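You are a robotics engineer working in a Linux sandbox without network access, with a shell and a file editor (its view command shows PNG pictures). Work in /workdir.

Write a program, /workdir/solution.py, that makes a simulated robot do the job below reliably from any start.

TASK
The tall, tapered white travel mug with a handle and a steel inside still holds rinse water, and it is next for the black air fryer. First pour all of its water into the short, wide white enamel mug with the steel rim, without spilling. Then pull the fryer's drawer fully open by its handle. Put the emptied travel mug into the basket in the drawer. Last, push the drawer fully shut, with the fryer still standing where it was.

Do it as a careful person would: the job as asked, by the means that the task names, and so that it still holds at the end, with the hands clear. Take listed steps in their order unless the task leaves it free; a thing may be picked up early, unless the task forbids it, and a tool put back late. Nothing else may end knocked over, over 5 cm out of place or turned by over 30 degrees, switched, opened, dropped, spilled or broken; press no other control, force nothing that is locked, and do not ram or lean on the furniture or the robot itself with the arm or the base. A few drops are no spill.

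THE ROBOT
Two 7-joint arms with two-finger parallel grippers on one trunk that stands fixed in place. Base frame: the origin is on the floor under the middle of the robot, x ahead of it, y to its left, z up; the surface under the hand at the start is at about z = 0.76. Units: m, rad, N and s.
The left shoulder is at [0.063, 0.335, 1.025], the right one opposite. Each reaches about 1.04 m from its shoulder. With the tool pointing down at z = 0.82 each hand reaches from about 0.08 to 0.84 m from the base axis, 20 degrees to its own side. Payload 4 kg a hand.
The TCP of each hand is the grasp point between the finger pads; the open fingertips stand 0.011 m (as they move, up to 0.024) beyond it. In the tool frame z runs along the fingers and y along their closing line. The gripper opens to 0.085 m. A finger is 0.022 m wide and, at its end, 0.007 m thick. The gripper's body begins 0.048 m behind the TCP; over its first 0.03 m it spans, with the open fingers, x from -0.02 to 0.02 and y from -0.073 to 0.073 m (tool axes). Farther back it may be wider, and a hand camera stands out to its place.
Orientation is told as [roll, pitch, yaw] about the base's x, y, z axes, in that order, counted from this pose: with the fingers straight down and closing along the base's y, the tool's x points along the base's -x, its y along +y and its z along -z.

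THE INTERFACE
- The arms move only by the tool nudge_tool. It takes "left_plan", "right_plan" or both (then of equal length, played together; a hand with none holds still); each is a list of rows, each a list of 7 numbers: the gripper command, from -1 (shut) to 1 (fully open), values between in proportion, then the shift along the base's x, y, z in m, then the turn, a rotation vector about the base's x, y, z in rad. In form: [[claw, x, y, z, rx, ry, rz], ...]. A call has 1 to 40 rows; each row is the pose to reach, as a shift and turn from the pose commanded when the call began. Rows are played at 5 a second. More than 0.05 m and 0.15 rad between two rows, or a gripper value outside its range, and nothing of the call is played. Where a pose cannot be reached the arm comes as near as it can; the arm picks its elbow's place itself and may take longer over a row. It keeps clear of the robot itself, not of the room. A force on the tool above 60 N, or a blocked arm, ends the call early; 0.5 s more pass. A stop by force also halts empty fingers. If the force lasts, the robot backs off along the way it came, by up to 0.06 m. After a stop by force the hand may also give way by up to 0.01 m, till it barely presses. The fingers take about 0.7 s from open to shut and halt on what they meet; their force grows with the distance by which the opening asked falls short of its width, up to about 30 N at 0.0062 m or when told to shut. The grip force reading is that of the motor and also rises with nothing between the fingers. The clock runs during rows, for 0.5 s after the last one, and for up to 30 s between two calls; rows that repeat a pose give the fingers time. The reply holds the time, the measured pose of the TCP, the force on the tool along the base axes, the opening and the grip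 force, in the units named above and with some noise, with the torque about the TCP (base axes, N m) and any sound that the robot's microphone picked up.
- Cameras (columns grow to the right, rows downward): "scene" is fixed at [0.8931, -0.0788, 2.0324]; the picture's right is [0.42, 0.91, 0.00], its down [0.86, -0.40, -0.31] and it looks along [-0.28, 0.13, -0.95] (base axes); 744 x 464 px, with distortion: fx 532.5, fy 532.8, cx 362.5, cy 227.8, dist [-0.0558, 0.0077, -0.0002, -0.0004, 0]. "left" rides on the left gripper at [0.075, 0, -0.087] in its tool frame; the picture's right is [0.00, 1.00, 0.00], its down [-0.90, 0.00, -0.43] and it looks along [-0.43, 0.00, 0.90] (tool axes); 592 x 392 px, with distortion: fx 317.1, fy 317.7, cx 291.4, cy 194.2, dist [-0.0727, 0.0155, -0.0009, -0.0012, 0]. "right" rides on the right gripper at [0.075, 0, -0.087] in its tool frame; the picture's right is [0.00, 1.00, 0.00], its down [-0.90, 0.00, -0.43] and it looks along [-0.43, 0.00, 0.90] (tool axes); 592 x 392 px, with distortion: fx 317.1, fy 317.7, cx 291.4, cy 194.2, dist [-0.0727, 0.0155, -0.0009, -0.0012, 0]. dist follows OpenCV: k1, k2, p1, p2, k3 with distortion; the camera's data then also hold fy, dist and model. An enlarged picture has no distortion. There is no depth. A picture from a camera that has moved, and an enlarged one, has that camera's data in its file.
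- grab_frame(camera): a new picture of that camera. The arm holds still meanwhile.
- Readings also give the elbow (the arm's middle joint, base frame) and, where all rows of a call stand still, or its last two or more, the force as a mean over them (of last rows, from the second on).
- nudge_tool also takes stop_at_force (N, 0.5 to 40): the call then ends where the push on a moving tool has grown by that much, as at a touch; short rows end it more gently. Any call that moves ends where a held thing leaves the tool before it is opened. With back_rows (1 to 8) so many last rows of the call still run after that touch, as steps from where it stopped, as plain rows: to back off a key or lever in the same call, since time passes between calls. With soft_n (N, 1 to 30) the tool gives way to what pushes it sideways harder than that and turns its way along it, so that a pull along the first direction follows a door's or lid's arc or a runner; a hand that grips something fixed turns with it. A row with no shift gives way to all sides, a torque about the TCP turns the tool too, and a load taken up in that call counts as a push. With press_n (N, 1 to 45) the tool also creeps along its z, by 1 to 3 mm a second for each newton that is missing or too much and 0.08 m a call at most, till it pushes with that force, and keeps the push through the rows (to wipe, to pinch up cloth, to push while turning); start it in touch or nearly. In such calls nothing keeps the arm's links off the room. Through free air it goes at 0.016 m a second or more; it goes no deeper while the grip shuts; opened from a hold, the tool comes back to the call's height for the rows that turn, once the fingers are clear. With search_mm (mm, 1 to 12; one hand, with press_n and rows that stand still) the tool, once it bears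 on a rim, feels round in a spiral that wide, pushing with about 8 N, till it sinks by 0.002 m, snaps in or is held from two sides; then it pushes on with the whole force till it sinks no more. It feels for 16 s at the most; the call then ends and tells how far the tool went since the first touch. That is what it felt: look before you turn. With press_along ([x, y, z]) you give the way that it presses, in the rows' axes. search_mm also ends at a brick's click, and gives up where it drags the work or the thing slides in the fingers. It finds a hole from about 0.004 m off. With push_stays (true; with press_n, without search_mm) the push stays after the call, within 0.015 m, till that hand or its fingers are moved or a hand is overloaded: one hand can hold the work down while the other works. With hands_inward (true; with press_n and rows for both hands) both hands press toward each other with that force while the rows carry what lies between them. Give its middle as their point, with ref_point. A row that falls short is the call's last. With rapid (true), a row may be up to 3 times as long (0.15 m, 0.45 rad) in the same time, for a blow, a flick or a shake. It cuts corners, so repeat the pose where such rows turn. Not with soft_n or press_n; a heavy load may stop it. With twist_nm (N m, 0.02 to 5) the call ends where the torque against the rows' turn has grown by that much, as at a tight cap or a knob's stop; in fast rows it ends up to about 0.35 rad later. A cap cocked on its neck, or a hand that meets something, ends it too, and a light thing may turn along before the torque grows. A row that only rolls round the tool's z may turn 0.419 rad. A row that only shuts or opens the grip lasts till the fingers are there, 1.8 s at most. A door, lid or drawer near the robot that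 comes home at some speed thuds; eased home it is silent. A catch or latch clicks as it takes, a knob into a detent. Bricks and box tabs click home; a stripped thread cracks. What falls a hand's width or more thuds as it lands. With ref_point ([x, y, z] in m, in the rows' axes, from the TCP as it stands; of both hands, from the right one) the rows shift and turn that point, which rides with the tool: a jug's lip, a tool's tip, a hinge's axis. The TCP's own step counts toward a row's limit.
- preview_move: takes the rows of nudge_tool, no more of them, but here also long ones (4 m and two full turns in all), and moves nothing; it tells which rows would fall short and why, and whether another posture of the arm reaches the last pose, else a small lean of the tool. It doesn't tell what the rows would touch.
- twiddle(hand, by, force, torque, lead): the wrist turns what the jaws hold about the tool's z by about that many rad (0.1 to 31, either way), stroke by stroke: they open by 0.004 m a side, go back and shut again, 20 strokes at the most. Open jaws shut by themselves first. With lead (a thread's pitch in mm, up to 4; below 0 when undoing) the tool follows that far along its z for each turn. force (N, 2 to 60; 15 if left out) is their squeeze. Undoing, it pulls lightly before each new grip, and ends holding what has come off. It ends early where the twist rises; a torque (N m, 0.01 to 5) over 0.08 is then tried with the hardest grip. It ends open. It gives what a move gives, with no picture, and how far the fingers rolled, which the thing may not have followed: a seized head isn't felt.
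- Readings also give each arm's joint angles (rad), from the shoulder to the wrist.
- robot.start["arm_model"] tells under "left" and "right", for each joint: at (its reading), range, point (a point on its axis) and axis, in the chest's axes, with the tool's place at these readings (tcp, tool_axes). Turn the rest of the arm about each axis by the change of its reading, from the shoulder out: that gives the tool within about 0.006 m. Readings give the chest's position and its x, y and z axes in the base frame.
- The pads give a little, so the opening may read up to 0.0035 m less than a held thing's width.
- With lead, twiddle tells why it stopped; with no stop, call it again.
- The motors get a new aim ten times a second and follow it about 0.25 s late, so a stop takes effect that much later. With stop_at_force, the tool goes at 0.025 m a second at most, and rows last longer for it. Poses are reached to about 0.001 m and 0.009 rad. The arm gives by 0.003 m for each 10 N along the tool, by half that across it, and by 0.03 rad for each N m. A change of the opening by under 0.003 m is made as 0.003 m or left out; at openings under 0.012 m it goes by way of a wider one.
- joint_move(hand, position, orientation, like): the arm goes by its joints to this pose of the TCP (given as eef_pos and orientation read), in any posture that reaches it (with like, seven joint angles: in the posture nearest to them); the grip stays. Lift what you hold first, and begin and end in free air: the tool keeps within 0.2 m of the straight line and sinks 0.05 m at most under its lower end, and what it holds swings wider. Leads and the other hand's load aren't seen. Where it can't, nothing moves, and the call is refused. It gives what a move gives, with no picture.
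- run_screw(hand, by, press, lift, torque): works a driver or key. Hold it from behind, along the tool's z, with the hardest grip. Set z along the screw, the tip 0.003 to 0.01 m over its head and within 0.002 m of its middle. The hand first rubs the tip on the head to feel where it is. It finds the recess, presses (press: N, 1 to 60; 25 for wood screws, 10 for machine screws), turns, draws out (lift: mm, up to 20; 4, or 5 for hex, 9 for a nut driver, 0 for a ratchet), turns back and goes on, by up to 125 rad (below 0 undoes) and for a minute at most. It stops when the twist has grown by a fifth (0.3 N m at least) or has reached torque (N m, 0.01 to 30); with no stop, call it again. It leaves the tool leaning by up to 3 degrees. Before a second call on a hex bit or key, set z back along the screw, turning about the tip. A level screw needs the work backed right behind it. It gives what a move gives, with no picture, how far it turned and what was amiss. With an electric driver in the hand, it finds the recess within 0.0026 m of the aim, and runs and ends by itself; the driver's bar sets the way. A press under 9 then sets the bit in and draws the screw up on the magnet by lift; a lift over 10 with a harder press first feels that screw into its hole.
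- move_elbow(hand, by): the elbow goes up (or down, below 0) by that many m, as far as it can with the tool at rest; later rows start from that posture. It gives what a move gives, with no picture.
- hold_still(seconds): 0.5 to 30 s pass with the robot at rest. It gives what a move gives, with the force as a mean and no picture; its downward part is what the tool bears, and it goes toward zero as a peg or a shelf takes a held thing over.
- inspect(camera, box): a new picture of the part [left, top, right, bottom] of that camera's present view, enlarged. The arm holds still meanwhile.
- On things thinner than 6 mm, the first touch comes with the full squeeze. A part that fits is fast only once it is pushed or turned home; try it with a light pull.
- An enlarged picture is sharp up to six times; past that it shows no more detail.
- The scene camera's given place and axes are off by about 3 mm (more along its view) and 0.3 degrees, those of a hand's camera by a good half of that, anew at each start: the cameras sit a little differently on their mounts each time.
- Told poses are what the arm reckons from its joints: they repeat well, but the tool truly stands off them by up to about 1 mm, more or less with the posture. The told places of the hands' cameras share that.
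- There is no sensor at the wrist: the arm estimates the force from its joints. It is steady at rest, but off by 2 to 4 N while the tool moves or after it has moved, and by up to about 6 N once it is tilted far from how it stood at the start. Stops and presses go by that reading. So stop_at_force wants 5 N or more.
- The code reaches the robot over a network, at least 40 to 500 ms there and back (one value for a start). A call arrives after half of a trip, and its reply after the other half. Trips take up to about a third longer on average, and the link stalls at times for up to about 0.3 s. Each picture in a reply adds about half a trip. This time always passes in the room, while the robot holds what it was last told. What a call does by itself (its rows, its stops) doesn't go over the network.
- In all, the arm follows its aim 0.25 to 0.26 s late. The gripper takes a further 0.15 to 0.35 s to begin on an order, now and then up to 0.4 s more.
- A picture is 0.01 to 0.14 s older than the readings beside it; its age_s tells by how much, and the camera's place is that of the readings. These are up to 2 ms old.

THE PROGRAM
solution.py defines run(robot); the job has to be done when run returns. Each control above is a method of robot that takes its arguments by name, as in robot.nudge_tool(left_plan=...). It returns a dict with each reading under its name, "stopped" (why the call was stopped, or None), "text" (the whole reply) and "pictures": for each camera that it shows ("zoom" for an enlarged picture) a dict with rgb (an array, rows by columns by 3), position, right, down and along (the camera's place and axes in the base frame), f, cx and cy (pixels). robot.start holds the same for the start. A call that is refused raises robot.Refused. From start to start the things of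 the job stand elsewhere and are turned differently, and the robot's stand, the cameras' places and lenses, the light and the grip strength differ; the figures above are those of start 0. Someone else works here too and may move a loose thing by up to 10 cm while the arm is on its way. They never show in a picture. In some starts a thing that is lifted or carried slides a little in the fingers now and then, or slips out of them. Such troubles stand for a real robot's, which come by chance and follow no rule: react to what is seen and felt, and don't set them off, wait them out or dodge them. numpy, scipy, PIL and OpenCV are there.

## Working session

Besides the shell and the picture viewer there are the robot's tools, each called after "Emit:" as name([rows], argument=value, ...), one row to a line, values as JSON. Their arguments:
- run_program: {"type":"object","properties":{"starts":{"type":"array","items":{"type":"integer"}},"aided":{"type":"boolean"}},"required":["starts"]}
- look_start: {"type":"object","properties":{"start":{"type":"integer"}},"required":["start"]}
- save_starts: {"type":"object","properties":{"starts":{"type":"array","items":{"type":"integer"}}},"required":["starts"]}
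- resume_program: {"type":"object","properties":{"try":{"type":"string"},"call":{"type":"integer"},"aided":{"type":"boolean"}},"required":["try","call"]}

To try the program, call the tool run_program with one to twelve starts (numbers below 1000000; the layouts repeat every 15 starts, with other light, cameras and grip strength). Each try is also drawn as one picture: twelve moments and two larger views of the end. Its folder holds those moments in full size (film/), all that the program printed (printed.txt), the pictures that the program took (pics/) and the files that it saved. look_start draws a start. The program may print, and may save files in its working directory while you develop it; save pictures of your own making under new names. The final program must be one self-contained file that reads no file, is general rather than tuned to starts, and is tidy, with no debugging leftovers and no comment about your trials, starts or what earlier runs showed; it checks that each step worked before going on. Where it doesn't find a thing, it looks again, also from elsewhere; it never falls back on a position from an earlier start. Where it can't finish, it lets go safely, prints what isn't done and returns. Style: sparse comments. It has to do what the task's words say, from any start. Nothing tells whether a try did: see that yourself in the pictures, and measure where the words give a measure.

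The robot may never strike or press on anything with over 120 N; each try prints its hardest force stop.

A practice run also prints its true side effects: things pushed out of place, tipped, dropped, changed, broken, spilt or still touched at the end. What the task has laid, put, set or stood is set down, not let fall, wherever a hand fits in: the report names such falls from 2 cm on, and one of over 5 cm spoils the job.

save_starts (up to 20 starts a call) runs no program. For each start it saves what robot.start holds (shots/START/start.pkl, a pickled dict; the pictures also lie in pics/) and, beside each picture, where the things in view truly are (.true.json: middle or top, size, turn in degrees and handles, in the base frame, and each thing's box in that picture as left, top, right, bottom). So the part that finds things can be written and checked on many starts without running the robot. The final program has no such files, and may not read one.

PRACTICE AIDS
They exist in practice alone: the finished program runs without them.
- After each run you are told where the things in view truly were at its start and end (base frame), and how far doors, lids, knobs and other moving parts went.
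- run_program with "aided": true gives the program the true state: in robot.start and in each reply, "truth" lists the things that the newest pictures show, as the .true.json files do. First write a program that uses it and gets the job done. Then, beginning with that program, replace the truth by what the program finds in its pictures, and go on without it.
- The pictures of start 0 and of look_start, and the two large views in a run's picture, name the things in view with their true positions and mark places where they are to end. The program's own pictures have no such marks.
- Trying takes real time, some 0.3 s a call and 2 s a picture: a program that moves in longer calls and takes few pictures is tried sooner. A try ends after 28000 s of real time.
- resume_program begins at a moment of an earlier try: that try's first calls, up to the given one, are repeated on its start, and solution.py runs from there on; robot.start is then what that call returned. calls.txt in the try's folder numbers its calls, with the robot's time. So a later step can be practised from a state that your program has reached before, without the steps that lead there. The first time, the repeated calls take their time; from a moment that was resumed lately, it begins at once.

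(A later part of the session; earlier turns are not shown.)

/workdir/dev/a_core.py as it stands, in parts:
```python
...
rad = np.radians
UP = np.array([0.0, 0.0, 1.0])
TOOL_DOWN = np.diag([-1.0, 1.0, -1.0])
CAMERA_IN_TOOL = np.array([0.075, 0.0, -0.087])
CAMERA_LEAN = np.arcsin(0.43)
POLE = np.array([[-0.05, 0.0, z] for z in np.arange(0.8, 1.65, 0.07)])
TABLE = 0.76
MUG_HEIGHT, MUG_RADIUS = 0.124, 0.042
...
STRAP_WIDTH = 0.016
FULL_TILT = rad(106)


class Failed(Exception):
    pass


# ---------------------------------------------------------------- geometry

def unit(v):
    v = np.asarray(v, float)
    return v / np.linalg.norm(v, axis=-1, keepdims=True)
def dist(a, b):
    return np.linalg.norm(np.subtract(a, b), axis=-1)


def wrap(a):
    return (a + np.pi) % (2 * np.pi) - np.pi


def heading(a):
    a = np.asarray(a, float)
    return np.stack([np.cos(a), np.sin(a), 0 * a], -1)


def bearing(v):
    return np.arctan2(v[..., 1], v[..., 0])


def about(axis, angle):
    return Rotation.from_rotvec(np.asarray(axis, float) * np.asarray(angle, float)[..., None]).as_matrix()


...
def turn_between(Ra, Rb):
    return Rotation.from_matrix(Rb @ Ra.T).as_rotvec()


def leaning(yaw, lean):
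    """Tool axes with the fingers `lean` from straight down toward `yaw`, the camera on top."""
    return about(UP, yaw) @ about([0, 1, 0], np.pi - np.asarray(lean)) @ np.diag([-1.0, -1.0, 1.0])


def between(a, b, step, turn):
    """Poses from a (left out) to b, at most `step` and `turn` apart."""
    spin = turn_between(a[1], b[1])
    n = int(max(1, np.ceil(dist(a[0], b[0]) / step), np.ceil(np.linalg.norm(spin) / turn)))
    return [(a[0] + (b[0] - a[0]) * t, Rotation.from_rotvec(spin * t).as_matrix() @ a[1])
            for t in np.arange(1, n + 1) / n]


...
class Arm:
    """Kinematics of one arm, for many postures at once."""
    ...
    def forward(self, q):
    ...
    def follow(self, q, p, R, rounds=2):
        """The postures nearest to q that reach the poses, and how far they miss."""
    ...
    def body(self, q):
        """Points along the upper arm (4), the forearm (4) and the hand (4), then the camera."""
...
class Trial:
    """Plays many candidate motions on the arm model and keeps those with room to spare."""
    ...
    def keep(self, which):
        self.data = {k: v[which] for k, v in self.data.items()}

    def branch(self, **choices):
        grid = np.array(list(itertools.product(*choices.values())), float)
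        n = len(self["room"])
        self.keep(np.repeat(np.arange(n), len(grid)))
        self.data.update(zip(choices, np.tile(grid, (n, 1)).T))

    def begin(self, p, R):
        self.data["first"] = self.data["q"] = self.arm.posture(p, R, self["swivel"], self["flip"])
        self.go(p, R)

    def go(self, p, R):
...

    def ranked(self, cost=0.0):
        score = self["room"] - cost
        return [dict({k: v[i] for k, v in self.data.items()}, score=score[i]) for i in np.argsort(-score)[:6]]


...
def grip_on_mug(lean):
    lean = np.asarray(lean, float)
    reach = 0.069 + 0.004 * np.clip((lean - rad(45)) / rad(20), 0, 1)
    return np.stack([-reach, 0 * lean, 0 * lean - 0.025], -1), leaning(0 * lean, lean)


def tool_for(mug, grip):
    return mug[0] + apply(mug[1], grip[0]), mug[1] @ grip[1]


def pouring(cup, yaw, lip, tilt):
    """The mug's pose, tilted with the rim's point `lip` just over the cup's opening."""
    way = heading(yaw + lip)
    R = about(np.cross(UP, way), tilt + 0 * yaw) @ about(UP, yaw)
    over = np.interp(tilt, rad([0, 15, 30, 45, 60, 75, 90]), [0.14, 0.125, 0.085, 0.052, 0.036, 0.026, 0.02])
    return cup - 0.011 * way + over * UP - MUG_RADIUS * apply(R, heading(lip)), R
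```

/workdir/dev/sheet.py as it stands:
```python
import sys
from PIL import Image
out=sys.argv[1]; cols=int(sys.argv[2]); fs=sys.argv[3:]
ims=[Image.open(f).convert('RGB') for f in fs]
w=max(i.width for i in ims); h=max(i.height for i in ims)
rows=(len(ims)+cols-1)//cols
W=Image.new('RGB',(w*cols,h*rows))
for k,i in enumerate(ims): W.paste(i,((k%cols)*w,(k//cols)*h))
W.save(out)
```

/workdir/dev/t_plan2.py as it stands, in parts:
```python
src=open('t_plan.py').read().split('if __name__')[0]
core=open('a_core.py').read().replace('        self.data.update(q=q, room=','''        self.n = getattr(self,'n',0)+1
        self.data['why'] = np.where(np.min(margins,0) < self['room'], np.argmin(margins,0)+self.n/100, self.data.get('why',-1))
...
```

```bash
cd /workdir/dev; python3 - <<'EOF'
s=open('a_core.py').read()
s=s.replace('''FULL_TILT = rad(106)
''','''FULL_TILT = rad(106)
CARRY = 0.1

BUTTON_HEIGHT = 0.193
BUTTON_TO_GRIP, BUTTON_TO_BASKET = 0.036, -0.159
GRIP_HEIGHT, BASKET_FLOOR, BASKET_RIM = 0.141, 0.046, 0.177
DRAWER_TRAVEL, DRAWER_HANDLE_WIDTH = 0.235, 0.035

OTHER = {"left": "right", "right": "left"}
SWIVELS = rad([-60, -40, -20, 0, 20, 40, 60])
''')
s=s.replace('''    def ranked(self, cost=0.0):
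        score = self["room"] - cost
        return [dict({k: v[i] for k, v in self.data.items()}, score=score[i]) for i in np.argsort(-score)[:6]]
''','''    def thin(self, count, cost=0.0):
        self.keep(np.argsort(cost - self["room"])[:count])

    def ranked(self, cost=0.0):
        score = self["room"] - cost
        return [dict({k: v[i] for k, v in self.data.items()}, score=score[i]) for i in np.argsort(-score)[:8]]
''')
open('a_core.py','w').write(s)
EOF
cat > c_body.py <<'EOF'


# ---------------------------------------------------------------- the robot

class Body:
    """The robot's controls in absolute poses."""

    def __init__(self, robot):
        self.robot, self.now = robot, robot.start
        chest = np.array(robot.start["chest position"])
        self.arms = {h: Arm(m, chest) for h, m in robot.start["arm_model"].items()}
        self.claw = dict.fromkeys(OTHER, 1.0)

    def pose(self, hand):
        turn = Rotation.from_euler("xyz", self.now[hand + "_orientation"]).as_matrix()
        return np.array(self.now[hand + "_eef_pos"]), turn @ TOOL_DOWN

    def joints(self, hand):
        return np.array(self.now[hand + "_joint angles"])

    def opening(self, hand):
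        return self.now[hand + "_gripper_width"]

    def points(self, hand):
        arm = self.arms[hand]
        return np.vstack([arm.column, arm.body(self.joints(hand)[None])[0]])

    def rows(self, hand, poses):
        p0, R0 = self.pose(hand)
        return [[self.claw[hand], *map(float, p - p0), *map(float, turn_between(R0, R))] for p, R in poses]

    def play(self, hand, poses, **options):
        """Moves through the poses; False where the move was stopped or fell short."""
        dense = []
        for pose in poses:
            dense += between(dense[-1] if dense else self.pose(hand), pose, 0.045, 0.13)
        while dense:
            spins = np.cumsum([0.0] + [np.linalg.norm(turn_between(a[1], b[1])) for a, b in zip(dense, dense[1:])])
            count = min(40, int(np.searchsorted(spins, 2.4)))
            part, dense = dense[:count], dense[count:]
            self.now = self.robot.nudge_tool(**{hand + "_plan": self.rows(hand, part)}, **options)
            if self.now["stopped"] or "out of reach" in self.now["text"]:
                return False
        return True

    def line(self, hand, pose, step=0.04, turn=0.12, **options):
        return self.play(hand, between(self.pose(hand), pose, step, turn), **options)

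    def shift(self, hand, by, step=0.04, **options):
        p, R = self.pose(hand)
        return self.line(hand, (p + by, R), step, **options)

    def grip(self, hand, opening):
        self.claw[hand] = 2 * opening / 0.085 - 1
        self.now = self.robot.nudge_tool(**{hand + "_plan": [[self.claw[hand]] + [0.0] * 6]})

    def jump(self, hand, q):
        """Goes to the posture by the joints; False where the robot finds no way."""
        p, R = (x[0] for x in self.arms[hand].forward(q[None])[:2])
        angles = Rotation.from_matrix(R @ TOOL_DOWN).as_euler("xyz")
        try:
            self.now = self.robot.joint_move(hand=hand, position=p.tolist(), orientation=angles.tolist(),
                                             like=q.tolist())
        except self.robot.Refused:
            return False
        return not self.now["stopped"]

    def wait(self, seconds):
        self.now = self.robot.hold_still(seconds=seconds)

    def picture(self, camera):
        return self.robot.grab_frame(camera=camera)["pictures"][camera]
EOF
cat > d_aided.py <<'EOF'


class Spy:
    def __init__(s, robot): s.r = robot; s.start = robot.start; s.Refused = robot.Refused; s.truth = robot.start.get('truth'); s.n = 0
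    def __getattr__(s, name):
        def f(**kw):
            s.n += 1
            try: x = getattr(s.r, name)(**kw)
            except s.Refused as e:
                print('  #', s.n, name, 'REFUSED', e); raise
            if 'clock' in x:
                h = kw.get('hand') or ('left' if 'left_plan' in kw else 'right')
                extra = [l for l in x['text'].split('\n') if not l.startswith(('left_', 'right_', 'chest', 'clock', 'left joints', 'right joints'))]
                print('  #', s.n, x['clock'], name[:5], h, x[h+'_eef_pos'], 'F', x[h+'_ft_force'], 'w', x[h+'_gripper_width'], x[h+'_gripper_force'], x['stopped'] or '', extra or '')
            if name in ('grab_frame', 'inspect'): s.truth = x.get('truth')
            return x
        return f


def project(pic, P):
    P = np.atleast_2d(P) - pic['position']
    z = P @ pic['along']
    return np.column_stack([pic['cx'] + pic['f']*(P @ pic['right'])/z, pic['cy'] + pic['f']*(P @ pic['down'])/z])


def upright(place, yaw):
    return place, about(UP, yaw)


class Job:
    def __init__(self, robot):
        self.robot = robot; self.body = Body(robot)

    def tru(self, camera='scene', zoom=None):
        pic = self.body.picture(camera)
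        T = {t['name']: t for t in self.robot.truth}
        if zoom is not None:
            u, v = project(pic, zoom)[0]; h = pic['f']*0.11/dist(pic['position'], zoom); H, W = pic['rgb'].shape[:2]
            try: self.robot.inspect(camera=camera, box=[int(max(0, u-h)), int(max(0, v-h)), int(min(W, u+h)), int(min(H, v+h))])
            except self.robot.Refused: pass
        out = []
        if 'travel mug' in T:
            a = T['travel mug']; out.append(('mug', a['centre'], a['yaw'], a['tilt']))
            self.mug = np.array(a['centre']) - 0.0175*heading(rad(a['yaw'])) + 0.062*UP; self.yaw = wrap(rad(a['yaw']) + np.pi)
        if 'enamel mug' in T:
            c = T['enamel mug']; out.append(('cup', c['centre'], c['yaw']))
            self.cup = np.array(c['centre']) - 0.0145*heading(rad(c['yaw'])) + 0.039*UP
        if 'air fryer drawer' in T:
            d = T['air fryer drawer']; out.append(('drawer', d['now'], d['handles'][0]))
            if not hasattr(self, 'out'):
                self.out = heading(rad(-113.4)); self.button = np.array(d['handles'][0]) - BUTTON_TO_GRIP*self.out; self.button[2] = TABLE + BUTTON_HEIGHT
                self.fryer = self.button + BUTTON_TO_BASKET*self.out
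        print('TRUE', self.robot.n, camera, out)

    def trial(self, hand, stowed=False, extra=None, **choices):
        other = self.body.arms[OTHER[hand]]
        if stowed:
            outward = [0.2, 0.5 * np.sign(other.shoulder[1]), 0.84]
            points = np.vstack([other.column, other.shoulder + np.outer([0.1, 0.2, 0.3, 0.4], outward)])
        else:
            points = self.body.points(OTHER[hand]) if extra is None else extra
        return Trial(self.body.arms[hand], np.vstack([POLE, points]), self.fryer, **choices)

    def picking(self, hand, leans, stowed):
        t = self.trial(hand, stowed, lean=rad(leans), swivel=SWIVELS, flip=[0, 1])
        for k, z in enumerate((0.13, 0.06, 0, 0.05, CARRY)):
            (t.go if k else t.begin)(*tool_for(upright(self.mug + z * UP, self.yaw), grip_on_mug(t["lean"])))
        return t

    def plan_pour(self, hand):
        t = self.picking(hand, [5, 20, 35, 50, 65], True)
        t.branch(spin=rad(np.arange(-180, 181, 20)))
        for u in np.linspace(0, 1, 19)[1:]:
            end = pouring(self.cup, self.yaw + t["spin"], 0.0, 0.0)[0]
            mug = upright((self.mug + CARRY * UP) * (1 - u) + end * u, self.yaw + u * t["spin"])
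            t.go(*tool_for(mug, grip_on_mug(t["lean"])))
        t.branch(lip=rad([-60, -40, -20, 0, 20, 40, 60]), drift=rad([-40, 0, 40]))
        for u in np.linspace(0, 1, 13):
            mug = pouring(self.cup, self.yaw + t["spin"] + u * t["drift"], t["lip"], u * FULL_TILT)
            t.go(*tool_for(mug, grip_on_mug(t["lean"])))
        return [dict(p, hand=hand) for p in t.ranked(0.05 * np.abs(t["spin"]) + 0.1 * np.abs(t["lean"] - rad(35)) + 0.1 * np.abs(t["drift"]))]

    def sweep(self, hand, q, poses):
        arm, q, pts = self.body.arms[hand], q[None], []
        for a, b in zip(poses, poses[1:]):
            for p, R in between(a, b, 0.06, 0.2):
                q = arm.follow(q, p, R)[0]; pts.append(arm.body(q)[0])
        return np.vstack(pts + [arm.column])

    def watch(self, hand, target, avoid):
        t = self.trial(hand, extra=avoid, around=rad(np.arange(0, 360, 20)), slant=rad([35, 45, 55]), away=[0.45, 0.55, 0.65], roll=rad([0, 60, -60, 180]), swivel=rad([-30, 0, 30]), flip=[0])
        view = leaning(t["around"], t["slant"])
        R = view @ about(UP, t["roll"]) @ about([0, 1, 0], CAMERA_LEAN)
        eye = target - view[..., 2] * t["away"][:, None]
        t.data['eye'] = eye
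        t.begin(eye - R @ CAMERA_IN_TOOL, R)
        tip = t.arm.forward(t['q'])[0]
        cost = 0.5*t['away'] + 0.03*np.abs(t['q'] - self.body.joints(hand)).sum(1) + 10*np.maximum(0, 1.08 - tip[:, 2]) + 10*np.maximum(0, 0.2 - t['eye'][:, 0])
        for c in t.ranked(cost):
            if self.body.jump(hand, c['q']): return
        raise Failed('no view')

    def take(self, hand, plan):
        b = self.body; grip = grip_on_mug(plan["lean"])
        b.grip(hand, 0.055)
        if not b.jump(hand, plan["first"]): raise Failed('jump')
        m0 = self.mug
        self.tru(hand, self.mug)
        if dist(m0, self.mug) > 0.02: print('MOVED'); return None
        p, R = tool_for(upright(self.mug, self.yaw), grip)
        b.line(hand, (p - 0.03 * R[:, 2] + 0.03*UP, R))
        m0 = self.mug
        self.tru(hand)
        if dist(m0, self.mug) > 0.01: print('MOVED LATE'); b.shift(hand, 0.08*UP); return None
        b.line(hand, (p, R), 0.005, stop_at_force=8)
        b.grip(hand, 0)
        self.tru(hand)
        self.home = self.mug
        if not b.shift(hand, CARRY * UP, 0.012): raise Failed('lift')
        self.tru(hand)
        return grip

    def release(self, hand):
        b = self.body
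        b.grip(hand, 0.045)
        R = b.pose(hand)[1]
        b.shift(hand, -0.03 * R[:, 2] + 0.02*UP, 0.015)
        b.shift(hand, 0.09 * UP)

    def basket_pose(self, yaw):
        place = self.button + (BUTTON_TO_BASKET + DRAWER_TRAVEL) * self.out + 0.025 * heading(yaw)
        place[..., 2] = TABLE + BASKET_FLOOR + MUG_HEIGHT
        return place, about(UP, yaw)

    def plan_load(self, stowed):
        t = self.picking('left', [25, 32], stowed)
        toward = bearing(self.basket_pose(0.0)[0] - t.arm.shoulder)
        t.branch(aim=toward + rad([-20, 0, 20]), turns=[-1, 0, 1])
        t.data['spin'] = wrap(t['aim'] - self.yaw) + 2*np.pi*t['turns']
        t.keep(np.abs(t['spin']) < 4.2)
        high = BASKET_RIM + 0.035
        for u in np.linspace(0, 1, 21)[1:]:
            end = self.basket_pose(t['aim'])[0]; end[:, 2] = TABLE + MUG_HEIGHT + high
            p = self.mug*(1-u) + end*u; p[:, 2] = TABLE + MUG_HEIGHT + min(high, CARRY + u*0.6)
            t.go(*tool_for(upright(p, self.yaw + u*t['spin']), grip_on_mug(t['lean'])))
        for z in (0.1, 0.05, 0):
            p, R = self.basket_pose(t['aim']); t.go(*tool_for((p + z*UP, R), grip_on_mug(t['lean'])))
        return t.ranked(0.05*np.abs(t['spin']))

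    def run(self):
        b = self.body
        self.tru('scene'); self.tru('scene', self.mug); self.tru('scene', self.cup); self.tru('scene', self.button)
        while True:
            plans = []
            for h in OTHER:
                try: plans += self.plan_pour(h)
                except Failed: pass
            plan = max(plans, key=lambda p: p['score']); hand = plan['hand']
            print(hand, {k: round(float(np.degrees(plan[k]))) for k in ('lean', 'swivel', 'spin', 'lip', 'drift')}, round(plan['room'], 2))
            grip = grip_on_mug(plan['lean']); yaw = self.yaw + plan['spin']
            def at(u): return tool_for(pouring(self.cup, yaw + u*plan['drift'], plan['lip'], u*FULL_TILT), grip)
            poses = [tool_for(upright(self.mug + z*UP, self.yaw), grip) for z in (0.13, 0, CARRY)]
            poses += [tool_for(upright((self.mug + CARRY*UP + pouring(self.cup, yaw, plan['lip'], 0.)[0])/2, self.yaw + plan['spin']/2), grip)]
            self.watch(OTHER[hand], self.cup, np.vstack([b.points(hand), self.sweep(hand, plan['first'], poses + [at(u) for u in np.linspace(0, 1, 7)])]))
            self.tru(OTHER[hand], self.cup)
            if self.take(hand, plan) is not None: break
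        ok = b.line(hand, poses[-1], 0.025, 0.1) and b.line(hand, at(0), 0.025, 0.1)
        self.tru(hand); self.tru(OTHER[hand], self.cup)
        if not ok: raise Failed('carry')
        for u0, u1, n in ((0, 0.36, 12), (0.36, 0.7, 22), (0.7, 1, 20)):
            ok = b.play(hand, [at(u) for u in np.linspace(u0, u1, n+1)[1:]])
            self.tru(hand)
            if u1 == 0.36: self.tru(OTHER[hand], self.cup); self.tru('scene', self.cup)
            if not ok: raise Failed('pour')
        b.wait(3)
        if not b.play(hand, [at(u) for u in np.linspace(1, 0, 22)[1:]]): raise Failed('untilt')
        self.tru(hand); self.tru(OTHER[hand], self.cup)
        # set down
        t = self.trial(hand, spin=rad(np.arange(-240, 241, 20)))
        t.data['q'] = np.tile(b.joints(hand), (len(t['spin']), 1))
        p0 = pouring(self.cup, yaw, plan['lip'], 0.)[0]
        for u in np.linspace(0, 1, 21)[1:]: t.go(*tool_for(upright(p0*(1-u) + (self.home + CARRY*UP)*u, yaw + u*t['spin']), grip))
        for z in (0.05, 0): t.go(*tool_for(upright(self.home + z*UP, yaw + t['spin']), grip))
        best = (-1, 0)
        for spin, room in zip(t['spin'], t['room']):
            self.mug, self.yaw = self.home, wrap(yaw + spin)
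            try: best = max(best, (min(room, self.plan_load(True)[0]['score']) - 0.03*abs(spin), spin))
            except Failed: pass
        print('set down', best)
        ok = b.play(hand, [tool_for(upright(p0*(1-u) + (self.home + CARRY*UP)*u, yaw + u*best[1]), grip) for u in np.linspace(0, 1, 20)[1:]])
        if not ok: raise Failed('back')
        self.tru(hand)
        b.line(hand, tool_for(upright(self.home + 0.012*UP, yaw + best[1]), grip), 0.02)
        b.shift(hand, -0.02*UP, 0.002, stop_at_force=6)
        self.release(hand)
        self.tru(hand)
        # drawer
        R = leaning(bearing(-self.out), rad(55)); G = self.button + BUTTON_TO_GRIP*self.out + (GRIP_HEIGHT - BUTTON_HEIGHT)*UP
        t = self.trial('right', True, swivel=SWIVELS, flip=[0, 1]); t.fryer = t.fryer + 1
        poses = [(G + 0.2*self.out + 0.2*UP, R), (G - 0.12*R[:, 2], R), (G - 0.06*R[:, 2], R)] + [(G + s*self.out, R) for s in np.linspace(0, 0.24, 5)]
        t.begin(*poses[0])
        for p in poses[1:]: t.go(*p)
        dp = t.ranked(0.1*np.abs(t['swivel']))[0]; print('drawer', dp['room'], dp['swivel'])
        self.watch('left', self.mug, np.vstack([b.points('right'), self.sweep('right', dp['first'], poses)]))
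        self.tru('left', self.mug)
        b.grip('right', 0.07)
        if not b.jump('right', dp['first']): raise Failed('jump')
        self.tru('right', self.button)
        b.line('right', poses[1]); self.tru('right', self.button)
        b.line('right', poses[2]); b.line('right', poses[3], 0.005, stop_at_force=8)
        b.grip('right', 0); G = b.pose('right')[0]
        for s in (0.002, 0.004, 0.006, 0.009, 0.012, 0.02):
            b.line('right', (G + s*self.out, R), 0.001)
        self.tru('scene')
        b.line('right', (G + 0.228*self.out, R), 0.012, soft_n=5)
        b.shift('right', 0.015*self.out, 0.0006, stop_at_force=6)
        print('travel', (b.pose('right')[0] - G) @ self.out)
        self.tru('scene', self.button + 0.08*self.out)
        while True:
            plan = self.plan_load(False)[0]; print('load', {k: round(float(np.degrees(plan[k]))) for k in ('lean', 'swivel', 'spin', 'aim')}, round(plan['room'], 2))
            grip = self.take('left', plan)
            if grip is not None: break
        self.mug = self.home; yaw = plan['aim'] - plan['spin']
        high = BASKET_RIM + 0.035; poses = []
        for u in np.linspace(0, 1, 21)[1:]:
            end = self.basket_pose(plan['aim'])[0]
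            p = self.mug*(1-u) + end*u; p[2] = TABLE + MUG_HEIGHT + min(high, CARRY + u*0.6)
            poses.append(tool_for(upright(p, yaw + u*plan['spin']), grip))
        if not b.play('left', poses): raise Failed('to basket')
        self.tru('left')
        p, M = self.basket_pose(plan['aim'])
        b.line('left', tool_for((p + 0.012*UP, M), grip), 0.005, stop_at_force=8)
        b.shift('left', -0.02*UP, 0.002, stop_at_force=6)
        self.tru('left')
        self.release('left')
        self.tru('left')
        b.shift('left', -0.2*heading(plan['aim']) + 0.03*UP)
        self.tru('left', p)
        b.line('right', (G + 0.008*self.out, R), 0.012, soft_n=5)
        for s in (0.005, 0.002, 0, -0.001, -0.002):
            b.line('right', (G + s*self.out, R), 0.001)
        b.grip('right', 0.07)
        b.shift('right', -0.12*R[:, 2])
        self.tru('right', self.button); self.tru('scene', self.button)


def run(robot):
    job = Job(Spy(robot))
    try: job.run()
    except Failed as e:
        print('FAILED', e)
        for c in ('left', 'right', 'scene'): job.tru(c)
EOF
cd ..; cat dev/a_core.py dev/c_body.py dev/d_aided.py > solution.py
```

```text
(no output)
```

Emit:
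run_program(starts=[0], aided=true)

```text
start 0: the program ran to its end; ended at 93 s after 52 calls; force stops 0; side effects: spilled 89 ml or g; something was spilt; picture: runs/009_start0/film.png
truly, at the start (base frame, m): travel mug middle [0.369, 0.175, 0.822], turned 158.0 degrees; enamel mug middle [0.341, -0.292, 0.799], turned -171.0 degrees; air fryer drawer middle [0.853, 0.206, 0.864], slid to 0.0 (shut 0.0, open 0.235)
truly, at the end (base frame, m): travel mug middle [0.508, 0.581, 0.032], turned 161.0 degrees; enamel mug middle [0.341, -0.292, 0.799], turned -171.0 degrees; air fryer drawer middle [0.853, 0.206, 0.864], slid to 0.0 (shut 0.0, open 0.235); air fryer timer dial middle [0.847, 0.192, 1.045], turned to 0.0 degrees (shut 0.0, open 300.0); button guard middle [0.82, 0.13, 0.956], slid to 0.0 (shut 0.0, open 0.022); basket release button middle [0.821, 0.131, 0.95], slid to -0.0 (shut 0.0, open 0.005); air fryer temperature dial middle [0.869, 0.239, 1.066], turned to 0.0 degrees (shut 0.0, open 240.0); tumbler lid middle [0.642, 0.038, 0.768], turned -70.0 degrees; air fryer middle [0.886, 0.28, 0.912], turned -113.0 degrees; green silicone wrap hasp middle [0.807, 0.059, 0.774], turned to 128.0 degrees (shut 0.0, open -80.0); green silicone wrap latch bar middle [0.807, 0.061, 0.764], turned 95.0 degrees
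truly, parts that move: air fryer drawer slides from 0 (shut) to 235 (open) mm: 0 at the start, 0 to 0 on the way, 0 at the end; air fryer timer dial turns from 0 (shut) to 300 (open) degrees: 0 at the start, 0 to 0 on the way, 0 at the end; button guard slides from 0 (shut) to 22 (open) mm: 0 at the start, 0 to 0 on the way, 0 at the end; basket release button slides from 0 (shut) to 5 (open) mm: -0 at the start, -0 to -0 on the way, -0 at the end; air fryer temperature dial turns from 0 (shut) to 240 (open) degrees: 0 at the start, 0 to 0 on the way, 0 at the end; green silicone wrap hasp turns from 0 (shut) to -80 (open) degrees: 128 at the start, 128 to 128 on the way, 128 at the end
 
TRUE 34 right [('mug', [0.289, -0.167, 0.938], -61.0, 138), ('cup', [0.341, -0.292, 0.799], -171.0), ('drawer', 0.0, [0.806, 0.098, 0.901])]
  # 35 64.1 nudge right [0.353, -0.2855, 0.9714] F [1.5, -0.2, -3.8] w 0.0163 29.7  
TRUE 36 right [('mug', [0.316, -0.218, 0.988], -61.0, 170), ('cup', [0.341, -0.292, 0.799], -171.0), ('drawer', 0.0, [0.806, 0.098, 0.901])]
  # 37 68.5 hold_ right [0.3529, -0.2854, 0.9715] F [1.5, -0.3, -3.7] w 0.0163 29.5  
  # 38 73.6 nudge right [0.2983, -0.1825, 0.9533] F [-0.1, -0.7, -1.7] w 0.0163 30.1  
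TRUE 39 right [('mug', [0.3, -0.187, 0.875], 115.0, 64), ('cup', [0.341, -0.292, 0.799], -171.0), ('drawer', 0.0, [0.806, 0.098, 0.901])]
TRUE 41 left [('mug', [0.3, -0.188, 0.875], 116.0, 64), ('cup', [0.341, -0.292, 0.799], -171.0), ('drawer', 0.0, [0.806, 0.098, 0.901])]
set down (np.float64(0.8059015641384754), np.float64(2.0943951023931953))
  # 42 80.5 nudge right [0.3488, 0.1101, 0.9585] F [0.3, -0.5, -2.6] w 0.0163 29.8  
TRUE 43 right [('mug', [0.353, 0.115, 0.881], -125.0, 63), ('cup', [0.341, -0.292, 0.799], -171.0), ('drawer', 0.0, [0.806, 0.098, 0.901])]
  # 44 82.9 nudge right [0.349, 0.1174, 0.8871] F [1.6, 6.5, 23.6] w 0.016 29.5  
  # 45 84.8 nudge right [0.3501, 0.1188, 0.8819] F [-0.5, 1.7, -0.7] w 0.016 29.8 stopped in row 5 (right hand): the force on the tool changed by as much as was asked; the commanded pose now lies on the row's line, as far along as the tool got ["stopped in row 5 (right hand): the force on the tool changed by as much as was asked; the commanded pose now lies on the row's line, as far along as the tool got"]
  # 46 86.6 nudge right [0.3501, 0.1183, 0.882] F [-0.5, 1.4, 1.3] w 0.0454 0.4  
  # 47 88.3 nudge right [0.3438, 0.1086, 0.9299] F [1.0, -1.2, -2.1] w 0.0454 0.1  
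  # 48 89.9 nudge right [0.3444, 0.1088, 1.0209] F [-0.5, 0.0, -0.2] w 0.0454 0.2  ['heard: thud']
TRUE 49 right [('mug', [0.576, 0.554, 0.052], 162.0, 82), ('cup', [0.341, -0.292, 0.799], -171.0), ('drawer', 0.0, [0.806, 0.098, 0.901])]
drawer 0.8270867570601285 0.0
FAILED the arm has no room for the motion
TRUE 50 left [('mug', [0.508, 0.581, 0.032], 161.0, 82), ('cup', [0.341, -0.292, 0.799], -171.0), ('drawer', 0.0, [0.806, 0.098, 0.901])]
TRUE 51 right [('mug', [0.508, 0.581, 0.032], 161.0, 82), ('cup', [0.341, -0.292, 0.799], -171.0), ('drawer', 0.0, [0.806, 0.098, 0.901])]
TRUE 52 scene [('mug', [0.508, 0.581, 0.032], 161.0, 82), ('cup', [0.341, -0.292, 0.799], -171.0), ('drawer', 0.0, [0.806, 0.098, 0.901])]
```

```bash
cd /workdir; cut -c1-170 runs/009_start0/printed.txt | head -36; P=runs/009_start0/pics; python3 dev/sheet.py pics/a.png 3 $(ls $P/*right.png | sed -n '2,7p') $(ls $P/*zoom.png | sed -n '4p;6p;7p')
```

```text
TRUE 1 scene [('mug', [0.369, 0.175, 0.822], 158.0, 0), ('cup', [0.341, -0.292, 0.799], -171.0), ('drawer', 0.0, [0.806, 0.098, 0.901])]
TRUE 3 scene [('mug', [0.369, 0.175, 0.822], 158.0, 0), ('cup', [0.341, -0.292, 0.799], -171.0), ('drawer', 0.0, [0.806, 0.098, 0.901])]
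TRUE 5 scene [('mug', [0.369, 0.175, 0.822], 158.0, 0), ('cup', [0.341, -0.292, 0.799], -171.0), ('drawer', 0.0, [0.806, 0.098, 0.901])]
TRUE 7 scene [('mug', [0.369, 0.175, 0.822], 158.0, 0), ('cup', [0.341, -0.292, 0.799], -171.0), ('drawer', 0.0, [0.806, 0.098, 0.901])]
right {'lean': 20, 'swivel': -40, 'spin': -40, 'lip': 0, 'drift': 0} 0.93
  # 8 11.6 joint left [0.5578, 0.1133, 1.1345] F [-1.1, 0.1, 0.3] w 0.0851 0.1  
TRUE 10 left [('mug', [0.369, 0.175, 0.822], 158.0, 0), ('cup', [0.341, -0.292, 0.799], -171.0), ('drawer', 0.0, [0.806, 0.098, 0.901])]
  # 11 14.3 nudge right [0.3613, -0.1047, 1.2209] F [1.4, -2.8, -0.6] w 0.055 0.0  
  # 12 28.3 joint right [0.3213, 0.1941, 0.9891] F [-0.3, -0.3, -0.4] w 0.055 0.1  
TRUE 14 right [('mug', [0.369, 0.175, 0.822], 158.0, 0), ('cup', [0.341, -0.292, 0.799], -171.0), ('drawer', 0.0, [0.806, 0.098, 0.901])]
  # 15 30.8 nudge right [0.3117, 0.1984, 0.9173] F [-0.4, -0.7, 0.0] w 0.055 0.0  
TRUE 16 right [('mug', [0.369, 0.175, 0.822], 158.0, 0), ('cup', [0.341, -0.292, 0.799], -171.0), ('drawer', 0.0, [0.806, 0.098, 0.901])]
  # 17 34.7 nudge right [0.3212, 0.194, 0.8584] F [-0.4, -0.4, 0.1] w 0.055 0.1  
  # 18 36.6 nudge right [0.321, 0.1942, 0.8589] F [-0.5, -0.3, 0.1] w 0.0163 29.9  
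TRUE 19 right [('mug', [0.369, 0.175, 0.822], 158.0, 0), ('cup', [0.341, -0.292, 0.799], -171.0), ('drawer', 0.0, [0.806, 0.098, 0.901])]
  # 20 39.9 nudge right [0.3208, 0.1944, 0.9589] F [-0.2, -1.2, -2.0] w 0.0163 30.4  
TRUE 21 right [('mug', [0.326, 0.192, 0.88], 156.0, 64), ('cup', [0.341, -0.292, 0.799], -171.0), ('drawer', 0.0, [0.806, 0.098, 0.901])]
  # 22 42.9 nudge right [0.3069, 0.0079, 0.9555] F [1.0, -1.5, -3.3] w 0.0163 29.8  
  # 23 45.4 nudge right [0.2974, -0.1816, 0.9533] F [-1.0, -2.8, -2.0] w 0.0163 30.0  
TRUE 24 right [('mug', [0.299, -0.186, 0.875], 115.0, 64), ('cup', [0.341, -0.292, 0.799], -171.0), ('drawer', 0.0, [0.806, 0.098, 0.901])]
TRUE 26 left [('mug', [0.299, -0.186, 0.875], 115.0, 64), ('cup', [0.341, -0.292, 0.799], -171.0), ('drawer', 0.0, [0.806, 0.098, 0.901])]
  # 27 50.4 nudge right [0.3027, -0.1887, 0.9545] F [0.5, -0.3, -1.0] w 0.0163 30.1  
TRUE 28 right [('mug', [0.281, -0.15, 0.889], -57.0, 102), ('cup', [0.341, -0.292, 0.799], -171.0), ('drawer', 0.0, [0.806, 0.098, 0.901])]
TRUE 30 left [('mug', [0.281, -0.15, 0.889], -57.0, 102), ('cup', [0.341, -0.292, 0.799], -171.0), ('drawer', 0.0, [0.806, 0.098, 0.901])]
TRUE 32 scene [('mug', [0.281, -0.15, 0.889], -57.0, 102), ('cup', [0.341, -0.292, 0.799], -171.0), ('drawer', 0.0, [0.806, 0.098, 0.901])]
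  # 33 58.6 nudge right [0.3251, -0.2324, 0.9639] F [1.6, -0.1, -3.7] w 0.0163 29.6  
TRUE 34 right [('mug', [0.289, -0.167, 0.938], -61.0, 138), ('cup', [0.341, -0.292, 0.799], -171.0), ('drawer', 0.0, [0.806, 0.098, 0.901])]
  # 35 64.1 nudge right [0.353, -0.2855, 0.9714] F [1.5, -0.2, -3.8] w 0.0163 29.7  
TRUE 36 right [('mug', [0.316, -0.218, 0.988], -61.0, 170), ('cup', [0.341, -0.292, 0.799], -171.0), ('drawer', 0.0, [0.806, 0.098, 0.901])]
  # 37 68.5 hold_ right [0.3529, -0.2854, 0.9715] F [1.5, -0.3, -3.7] w 0.0163 29.5  
  # 38 73.6 nudge right [0.2983, -0.1825, 0.9533] F [-0.1, -0.7, -1.7] w 0.0163 30.1  
TRUE 39 right [('mug', [0.3, -0.187, 0.875], 115.0, 64), ('cup', [0.341, -0.292, 0.799], -171.0), ('drawer', 0.0, [0.806, 0.098, 0.901])]
TRUE 41 left [('mug', [0.3, -0.188, 0.875], 116.0, 64), ('cup', [0.341, -0.292, 0.799], -171.0), ('drawer', 0.0, [0.806, 0.098, 0.901])]
set down (np.float64(0.8059015641384754), np.float64(2.0943951023931953))
  # 42 80.5 nudge right [0.3488, 0.1101, 0.9585] F [0.3, -0.5, -2.6] w 0.0163 29.8  
TRUE 43 right [('mug', [0.353, 0.115, 0.881], -125.0, 63), ('cup', [0.341, -0.292, 0.799], -171.0), ('drawer', 0.0, [0.806, 0.098, 0.901])]
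```

View /workdir/pics/a.png

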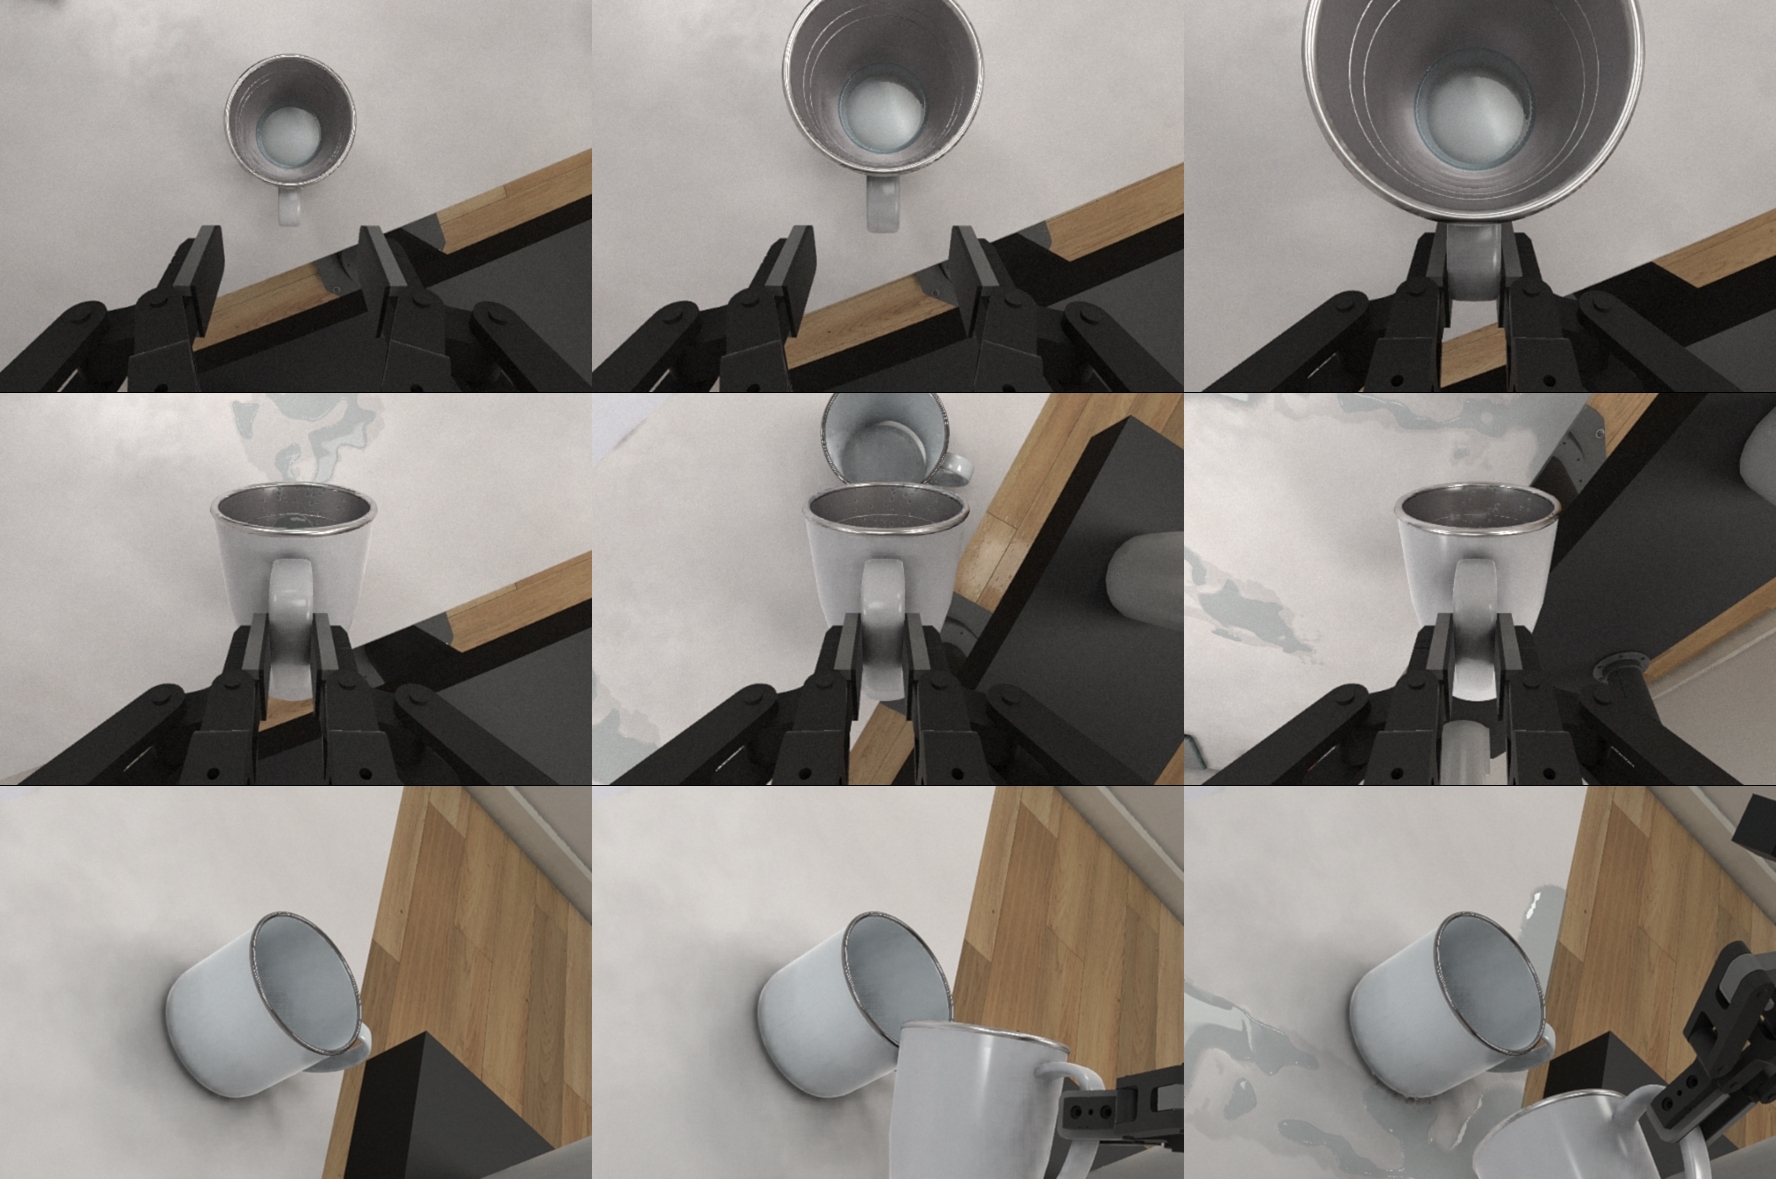

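```bash
cd /workdir; python3 - <<'EOF'
s=open('dev/d_aided.py').read()
head=s[:s.index('    def run(self):')]
open('dev/e_head.py','w').write(head)
EOF
cat > dev/e7.py <<'EOF'

import io, contextlib
def run(robot):
    job = Job(Spy(robot)); b = job.body
    quiet = lambda: contextlib.redirect_stdout(io.StringIO())
    first = True
    for lean, r_, z_ in ((65, .074, .090), (65, .068, .090), (45, .070, .099), (45, .066, .096), (45, .074, .104), (30, .069, .099), (30, .063, .100), (30, .064, .110), (15, .058, .104), (0, .054, .104), (20, .069, .099)):
      out = []
      with quiet():
        job.tru('left')
        grip = (np.array([-r_, 0, z_ - 0.124]), leaning(0., rad(lean)))
        mug, yaw = job.mug, job.yaw
        def at(z): return tool_for(upright(mug + z*UP, yaw), grip)
        Rp = leaning(yaw + np.pi, rad(55)); far = mug + 0.04*heading(yaw) + 0.02*UP - 0.020*Rp[:, 2] + 0.0063*UP
        if first:
            t = job.trial('right', True, swivel=SWIVELS, flip=[0]); t.begin(far + 0.1*UP + 0.08*heading(yaw), Rp); b.jump('right', t.ranked(0.1*abs(t['swivel']))[0]['q']); b.grip('right', 0)
            t = job.trial('left', True, swivel=SWIVELS, flip=[0]); t.begin(*tool_for(upright(mug + 0.1*UP, yaw), grip_on_mug(rad(30)))); t.go(*tool_for(upright(mug + 0.04*UP, yaw), grip_on_mug(rad(30)))); b.jump('left', t.ranked(0.1*abs(t['swivel']))[0]['q']); b.grip('left', 0.04)
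            first = False
        p, R = at(0)
        ok = b.line('left', (p + 0.05*UP - 0.03*R[:, 2], R)) and b.line('left', (p - 0.02*R[:, 2], R)) and b.line('left', (p, R), 0.004, stop_at_force=8)
        b.grip('left', 0); out += [ok, b.opening('left')]
        b.shift('left', 0.02*UP, 0.005)
        b.picture('left'); out.append([t['tilt'] for t in job.robot.truth if t['name'] == 'travel mug'])
        ok = b.line('right', (far + 0.012*UP, Rp), 0.03); out.append(ok)
        b.wait(0.5); t0 = np.array(b.now['left_wrist_torque']) @ R[:, 1]; f0 = b.now['left_ft_force'][2]
        seq = []
        for k in np.arange(0.004, -0.013, -0.0015):
            b.line('right', (far + k*UP, Rp)); seq.append(round(float(t0 - np.array(b.now['left_wrist_torque']) @ R[:, 1]), 2))
        b.line('right', (far + 0.1*UP + 0.08*heading(yaw), Rp))
        b.picture('left'); out.append([t['tilt'] for t in job.robot.truth if t['name'] == 'travel mug'])
        b.line('left', (p + 0.003*UP, R), 0.004, stop_at_force=10)
        b.grip('left', 0.04)
        b.line('left', (p + 0.05*UP - 0.03*R[:, 2], R))
      print(lean, r_, z_, out, round(t0, 2), seq)
EOF
cat dev/a_core.py dev/c_body.py dev/e_head.py dev/e7.py > solution.py
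```

```text
(no output)
```

Emit:
run_program(starts=[12], aided=true)

```text
start 12: the program ran to its end; ended at 316 s after 286 calls; force stops 0; side effects: none; picture: runs/010_start12/film.png
truly, at the start (base frame, m): travel mug middle [0.404, -0.025, 0.822], turned 110.0 degrees; enamel mug middle [0.403, -0.224, 0.799], turned 160.0 degrees; air fryer drawer middle [0.803, 0.206, 0.864], slid to 0.0 (shut 0.0, open 0.235)
truly, at the end (base frame, m): travel mug middle [0.383, 0.011, 0.822], turned 117.0 degrees; enamel mug middle [0.403, -0.224, 0.799], turned 160.0 degrees; air fryer drawer middle [0.803, 0.206, 0.864], slid to 0.0 (shut 0.0, open 0.235); tumbler lid middle [0.592, 0.038, 0.768], turned -70.0 degrees; butcher paper sheet middle [0.59, -0.266, 0.76], its own corners [[0.572, -0.117, 0.76], [0.47, -0.357, 0.761], [0.608, -0.415, 0.761], [0.71, -0.176, 0.76]], 100% lying open; button guard middle [0.77, 0.13, 0.956], slid to 0.0 (shut 0.0, open 0.022); green silicone wrap hook bar middle [0.775, -0.166, 0.764], turned 95.0 degrees; green silicone wrap middle [0.766, -0.051, 0.762], its own corners [[0.83, -0.151, 0.766], [0.814, 0.058, 0.766], [0.702, 0.049, 0.766], [0.719, -0.16, 0.766]], 100% lying open; basket release button middle [0.771, 0.131, 0.95], slid to -0.0 (shut 0.0, open 0.005); green silicone wrap hasp middle [0.757, 0.059, 0.774], turned to 128.0 degrees (shut 0.0, open -80.0); green silicone wrap latch bar middle [0.757, 0.061, 0.764], turned 95.0 degrees
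truly, parts that move: air fryer drawer slides from 0 (shut) to 235 (open) mm: 0 at the start, 0 to 0 on the way, 0 at the end; button guard slides from 0 (shut) to 22 (open) mm: 0 at the start, 0 to 0 on the way, 0 at the end; basket release button slides from 0 (shut) to 5 (open) mm: -0 at the start, -0 to -0 on the way, -0 at the end; green silicone wrap hasp turns from 0 (shut) to -80 (open) degrees: 128 at the start, 128 to 128 on the way, 128 at the end
65 0.074 0.09 [False, 0.0, [0], True, [0]] -0.57 [-0.02, -0.01, 0.02, 0.06, 0.12, 0.12, 0.12, 0.12, 0.12, 0.12, 0.13, 0.12]
65 0.068 0.09 [False, 0.0, [0], True, [0]] -0.6 [0.01, 0.03, 0.01, 0.02, 0.03, 0.02, 0.01, 0.02, 0.03, 0.01, 0.03, 0.03]
45 0.07 0.099 [True, 0.016, [2], True, [8]] -0.31 [-0.01, 0.0, 0.01, 0.01, 0.01, 0.04, 0.01, 0.01, 0.0, 0.01, 0.02, 0.11]
45 0.066 0.096 [True, 0.016, [2], True, [6]] -0.38 [-0.02, -0.0, 0.0, 0.04, 0.1, 0.11, 0.2, 0.22, 0.44, 0.57, 0.65, 0.66]
45 0.074 0.104 [True, 0.0163, [2], True, [9]] -0.4 [0.01, 0.04, 0.04, 0.03, 0.04, 0.06, 0.07, 0.06, 0.03, 0.01, 0.01, 0.04]
30 0.069 0.099 [True, 0.016, [4], True, [9]] -0.05 [-0.01, -0.01, -0.0, -0.01, -0.0, -0.02, -0.01, -0.01, -0.0, -0.01, -0.02, -0.06]
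30 0.063 0.1 [True, 0.016, [1], True, [3]] -0.25 [-0.01, -0.02, -0.02, -0.04, 0.04, 0.11, 0.27, 0.33, 0.39, 0.34, 0.38, 0.54]
30 0.064 0.11 [True, 0.016, [0], True, [7]] -0.24 [0.0, 0.0, 0.05, 0.13, 0.15, 0.12, 0.11, 0.14, 0.02, 0.09, 0.2, 0.25]
15 0.058 0.104 [True, 0.016, [0], True, [1]] 0.07 [-0.01, 0.03, 0.04, 0.22, 0.3, 0.36, 0.5, 0.44, 0.53, 0.59, 0.63, 0.71]
0 0.054 0.104 [True, 0.016, [1], True, [6]] -0.05 [0.01, -0.0, -0.03, 0.02, -0.08, -0.03, -0.1, -0.07, 0.05, 0.2, 0.44, 0.55]
20 0.069 0.099 [True, 0.0163, [13], True, [13]] -0.07 [0.02, -0.03, 0.0, -0.01, 0.01, 0.01, 0.02, -0.0, -0.01, -0.03, 0.0, -0.01]
```

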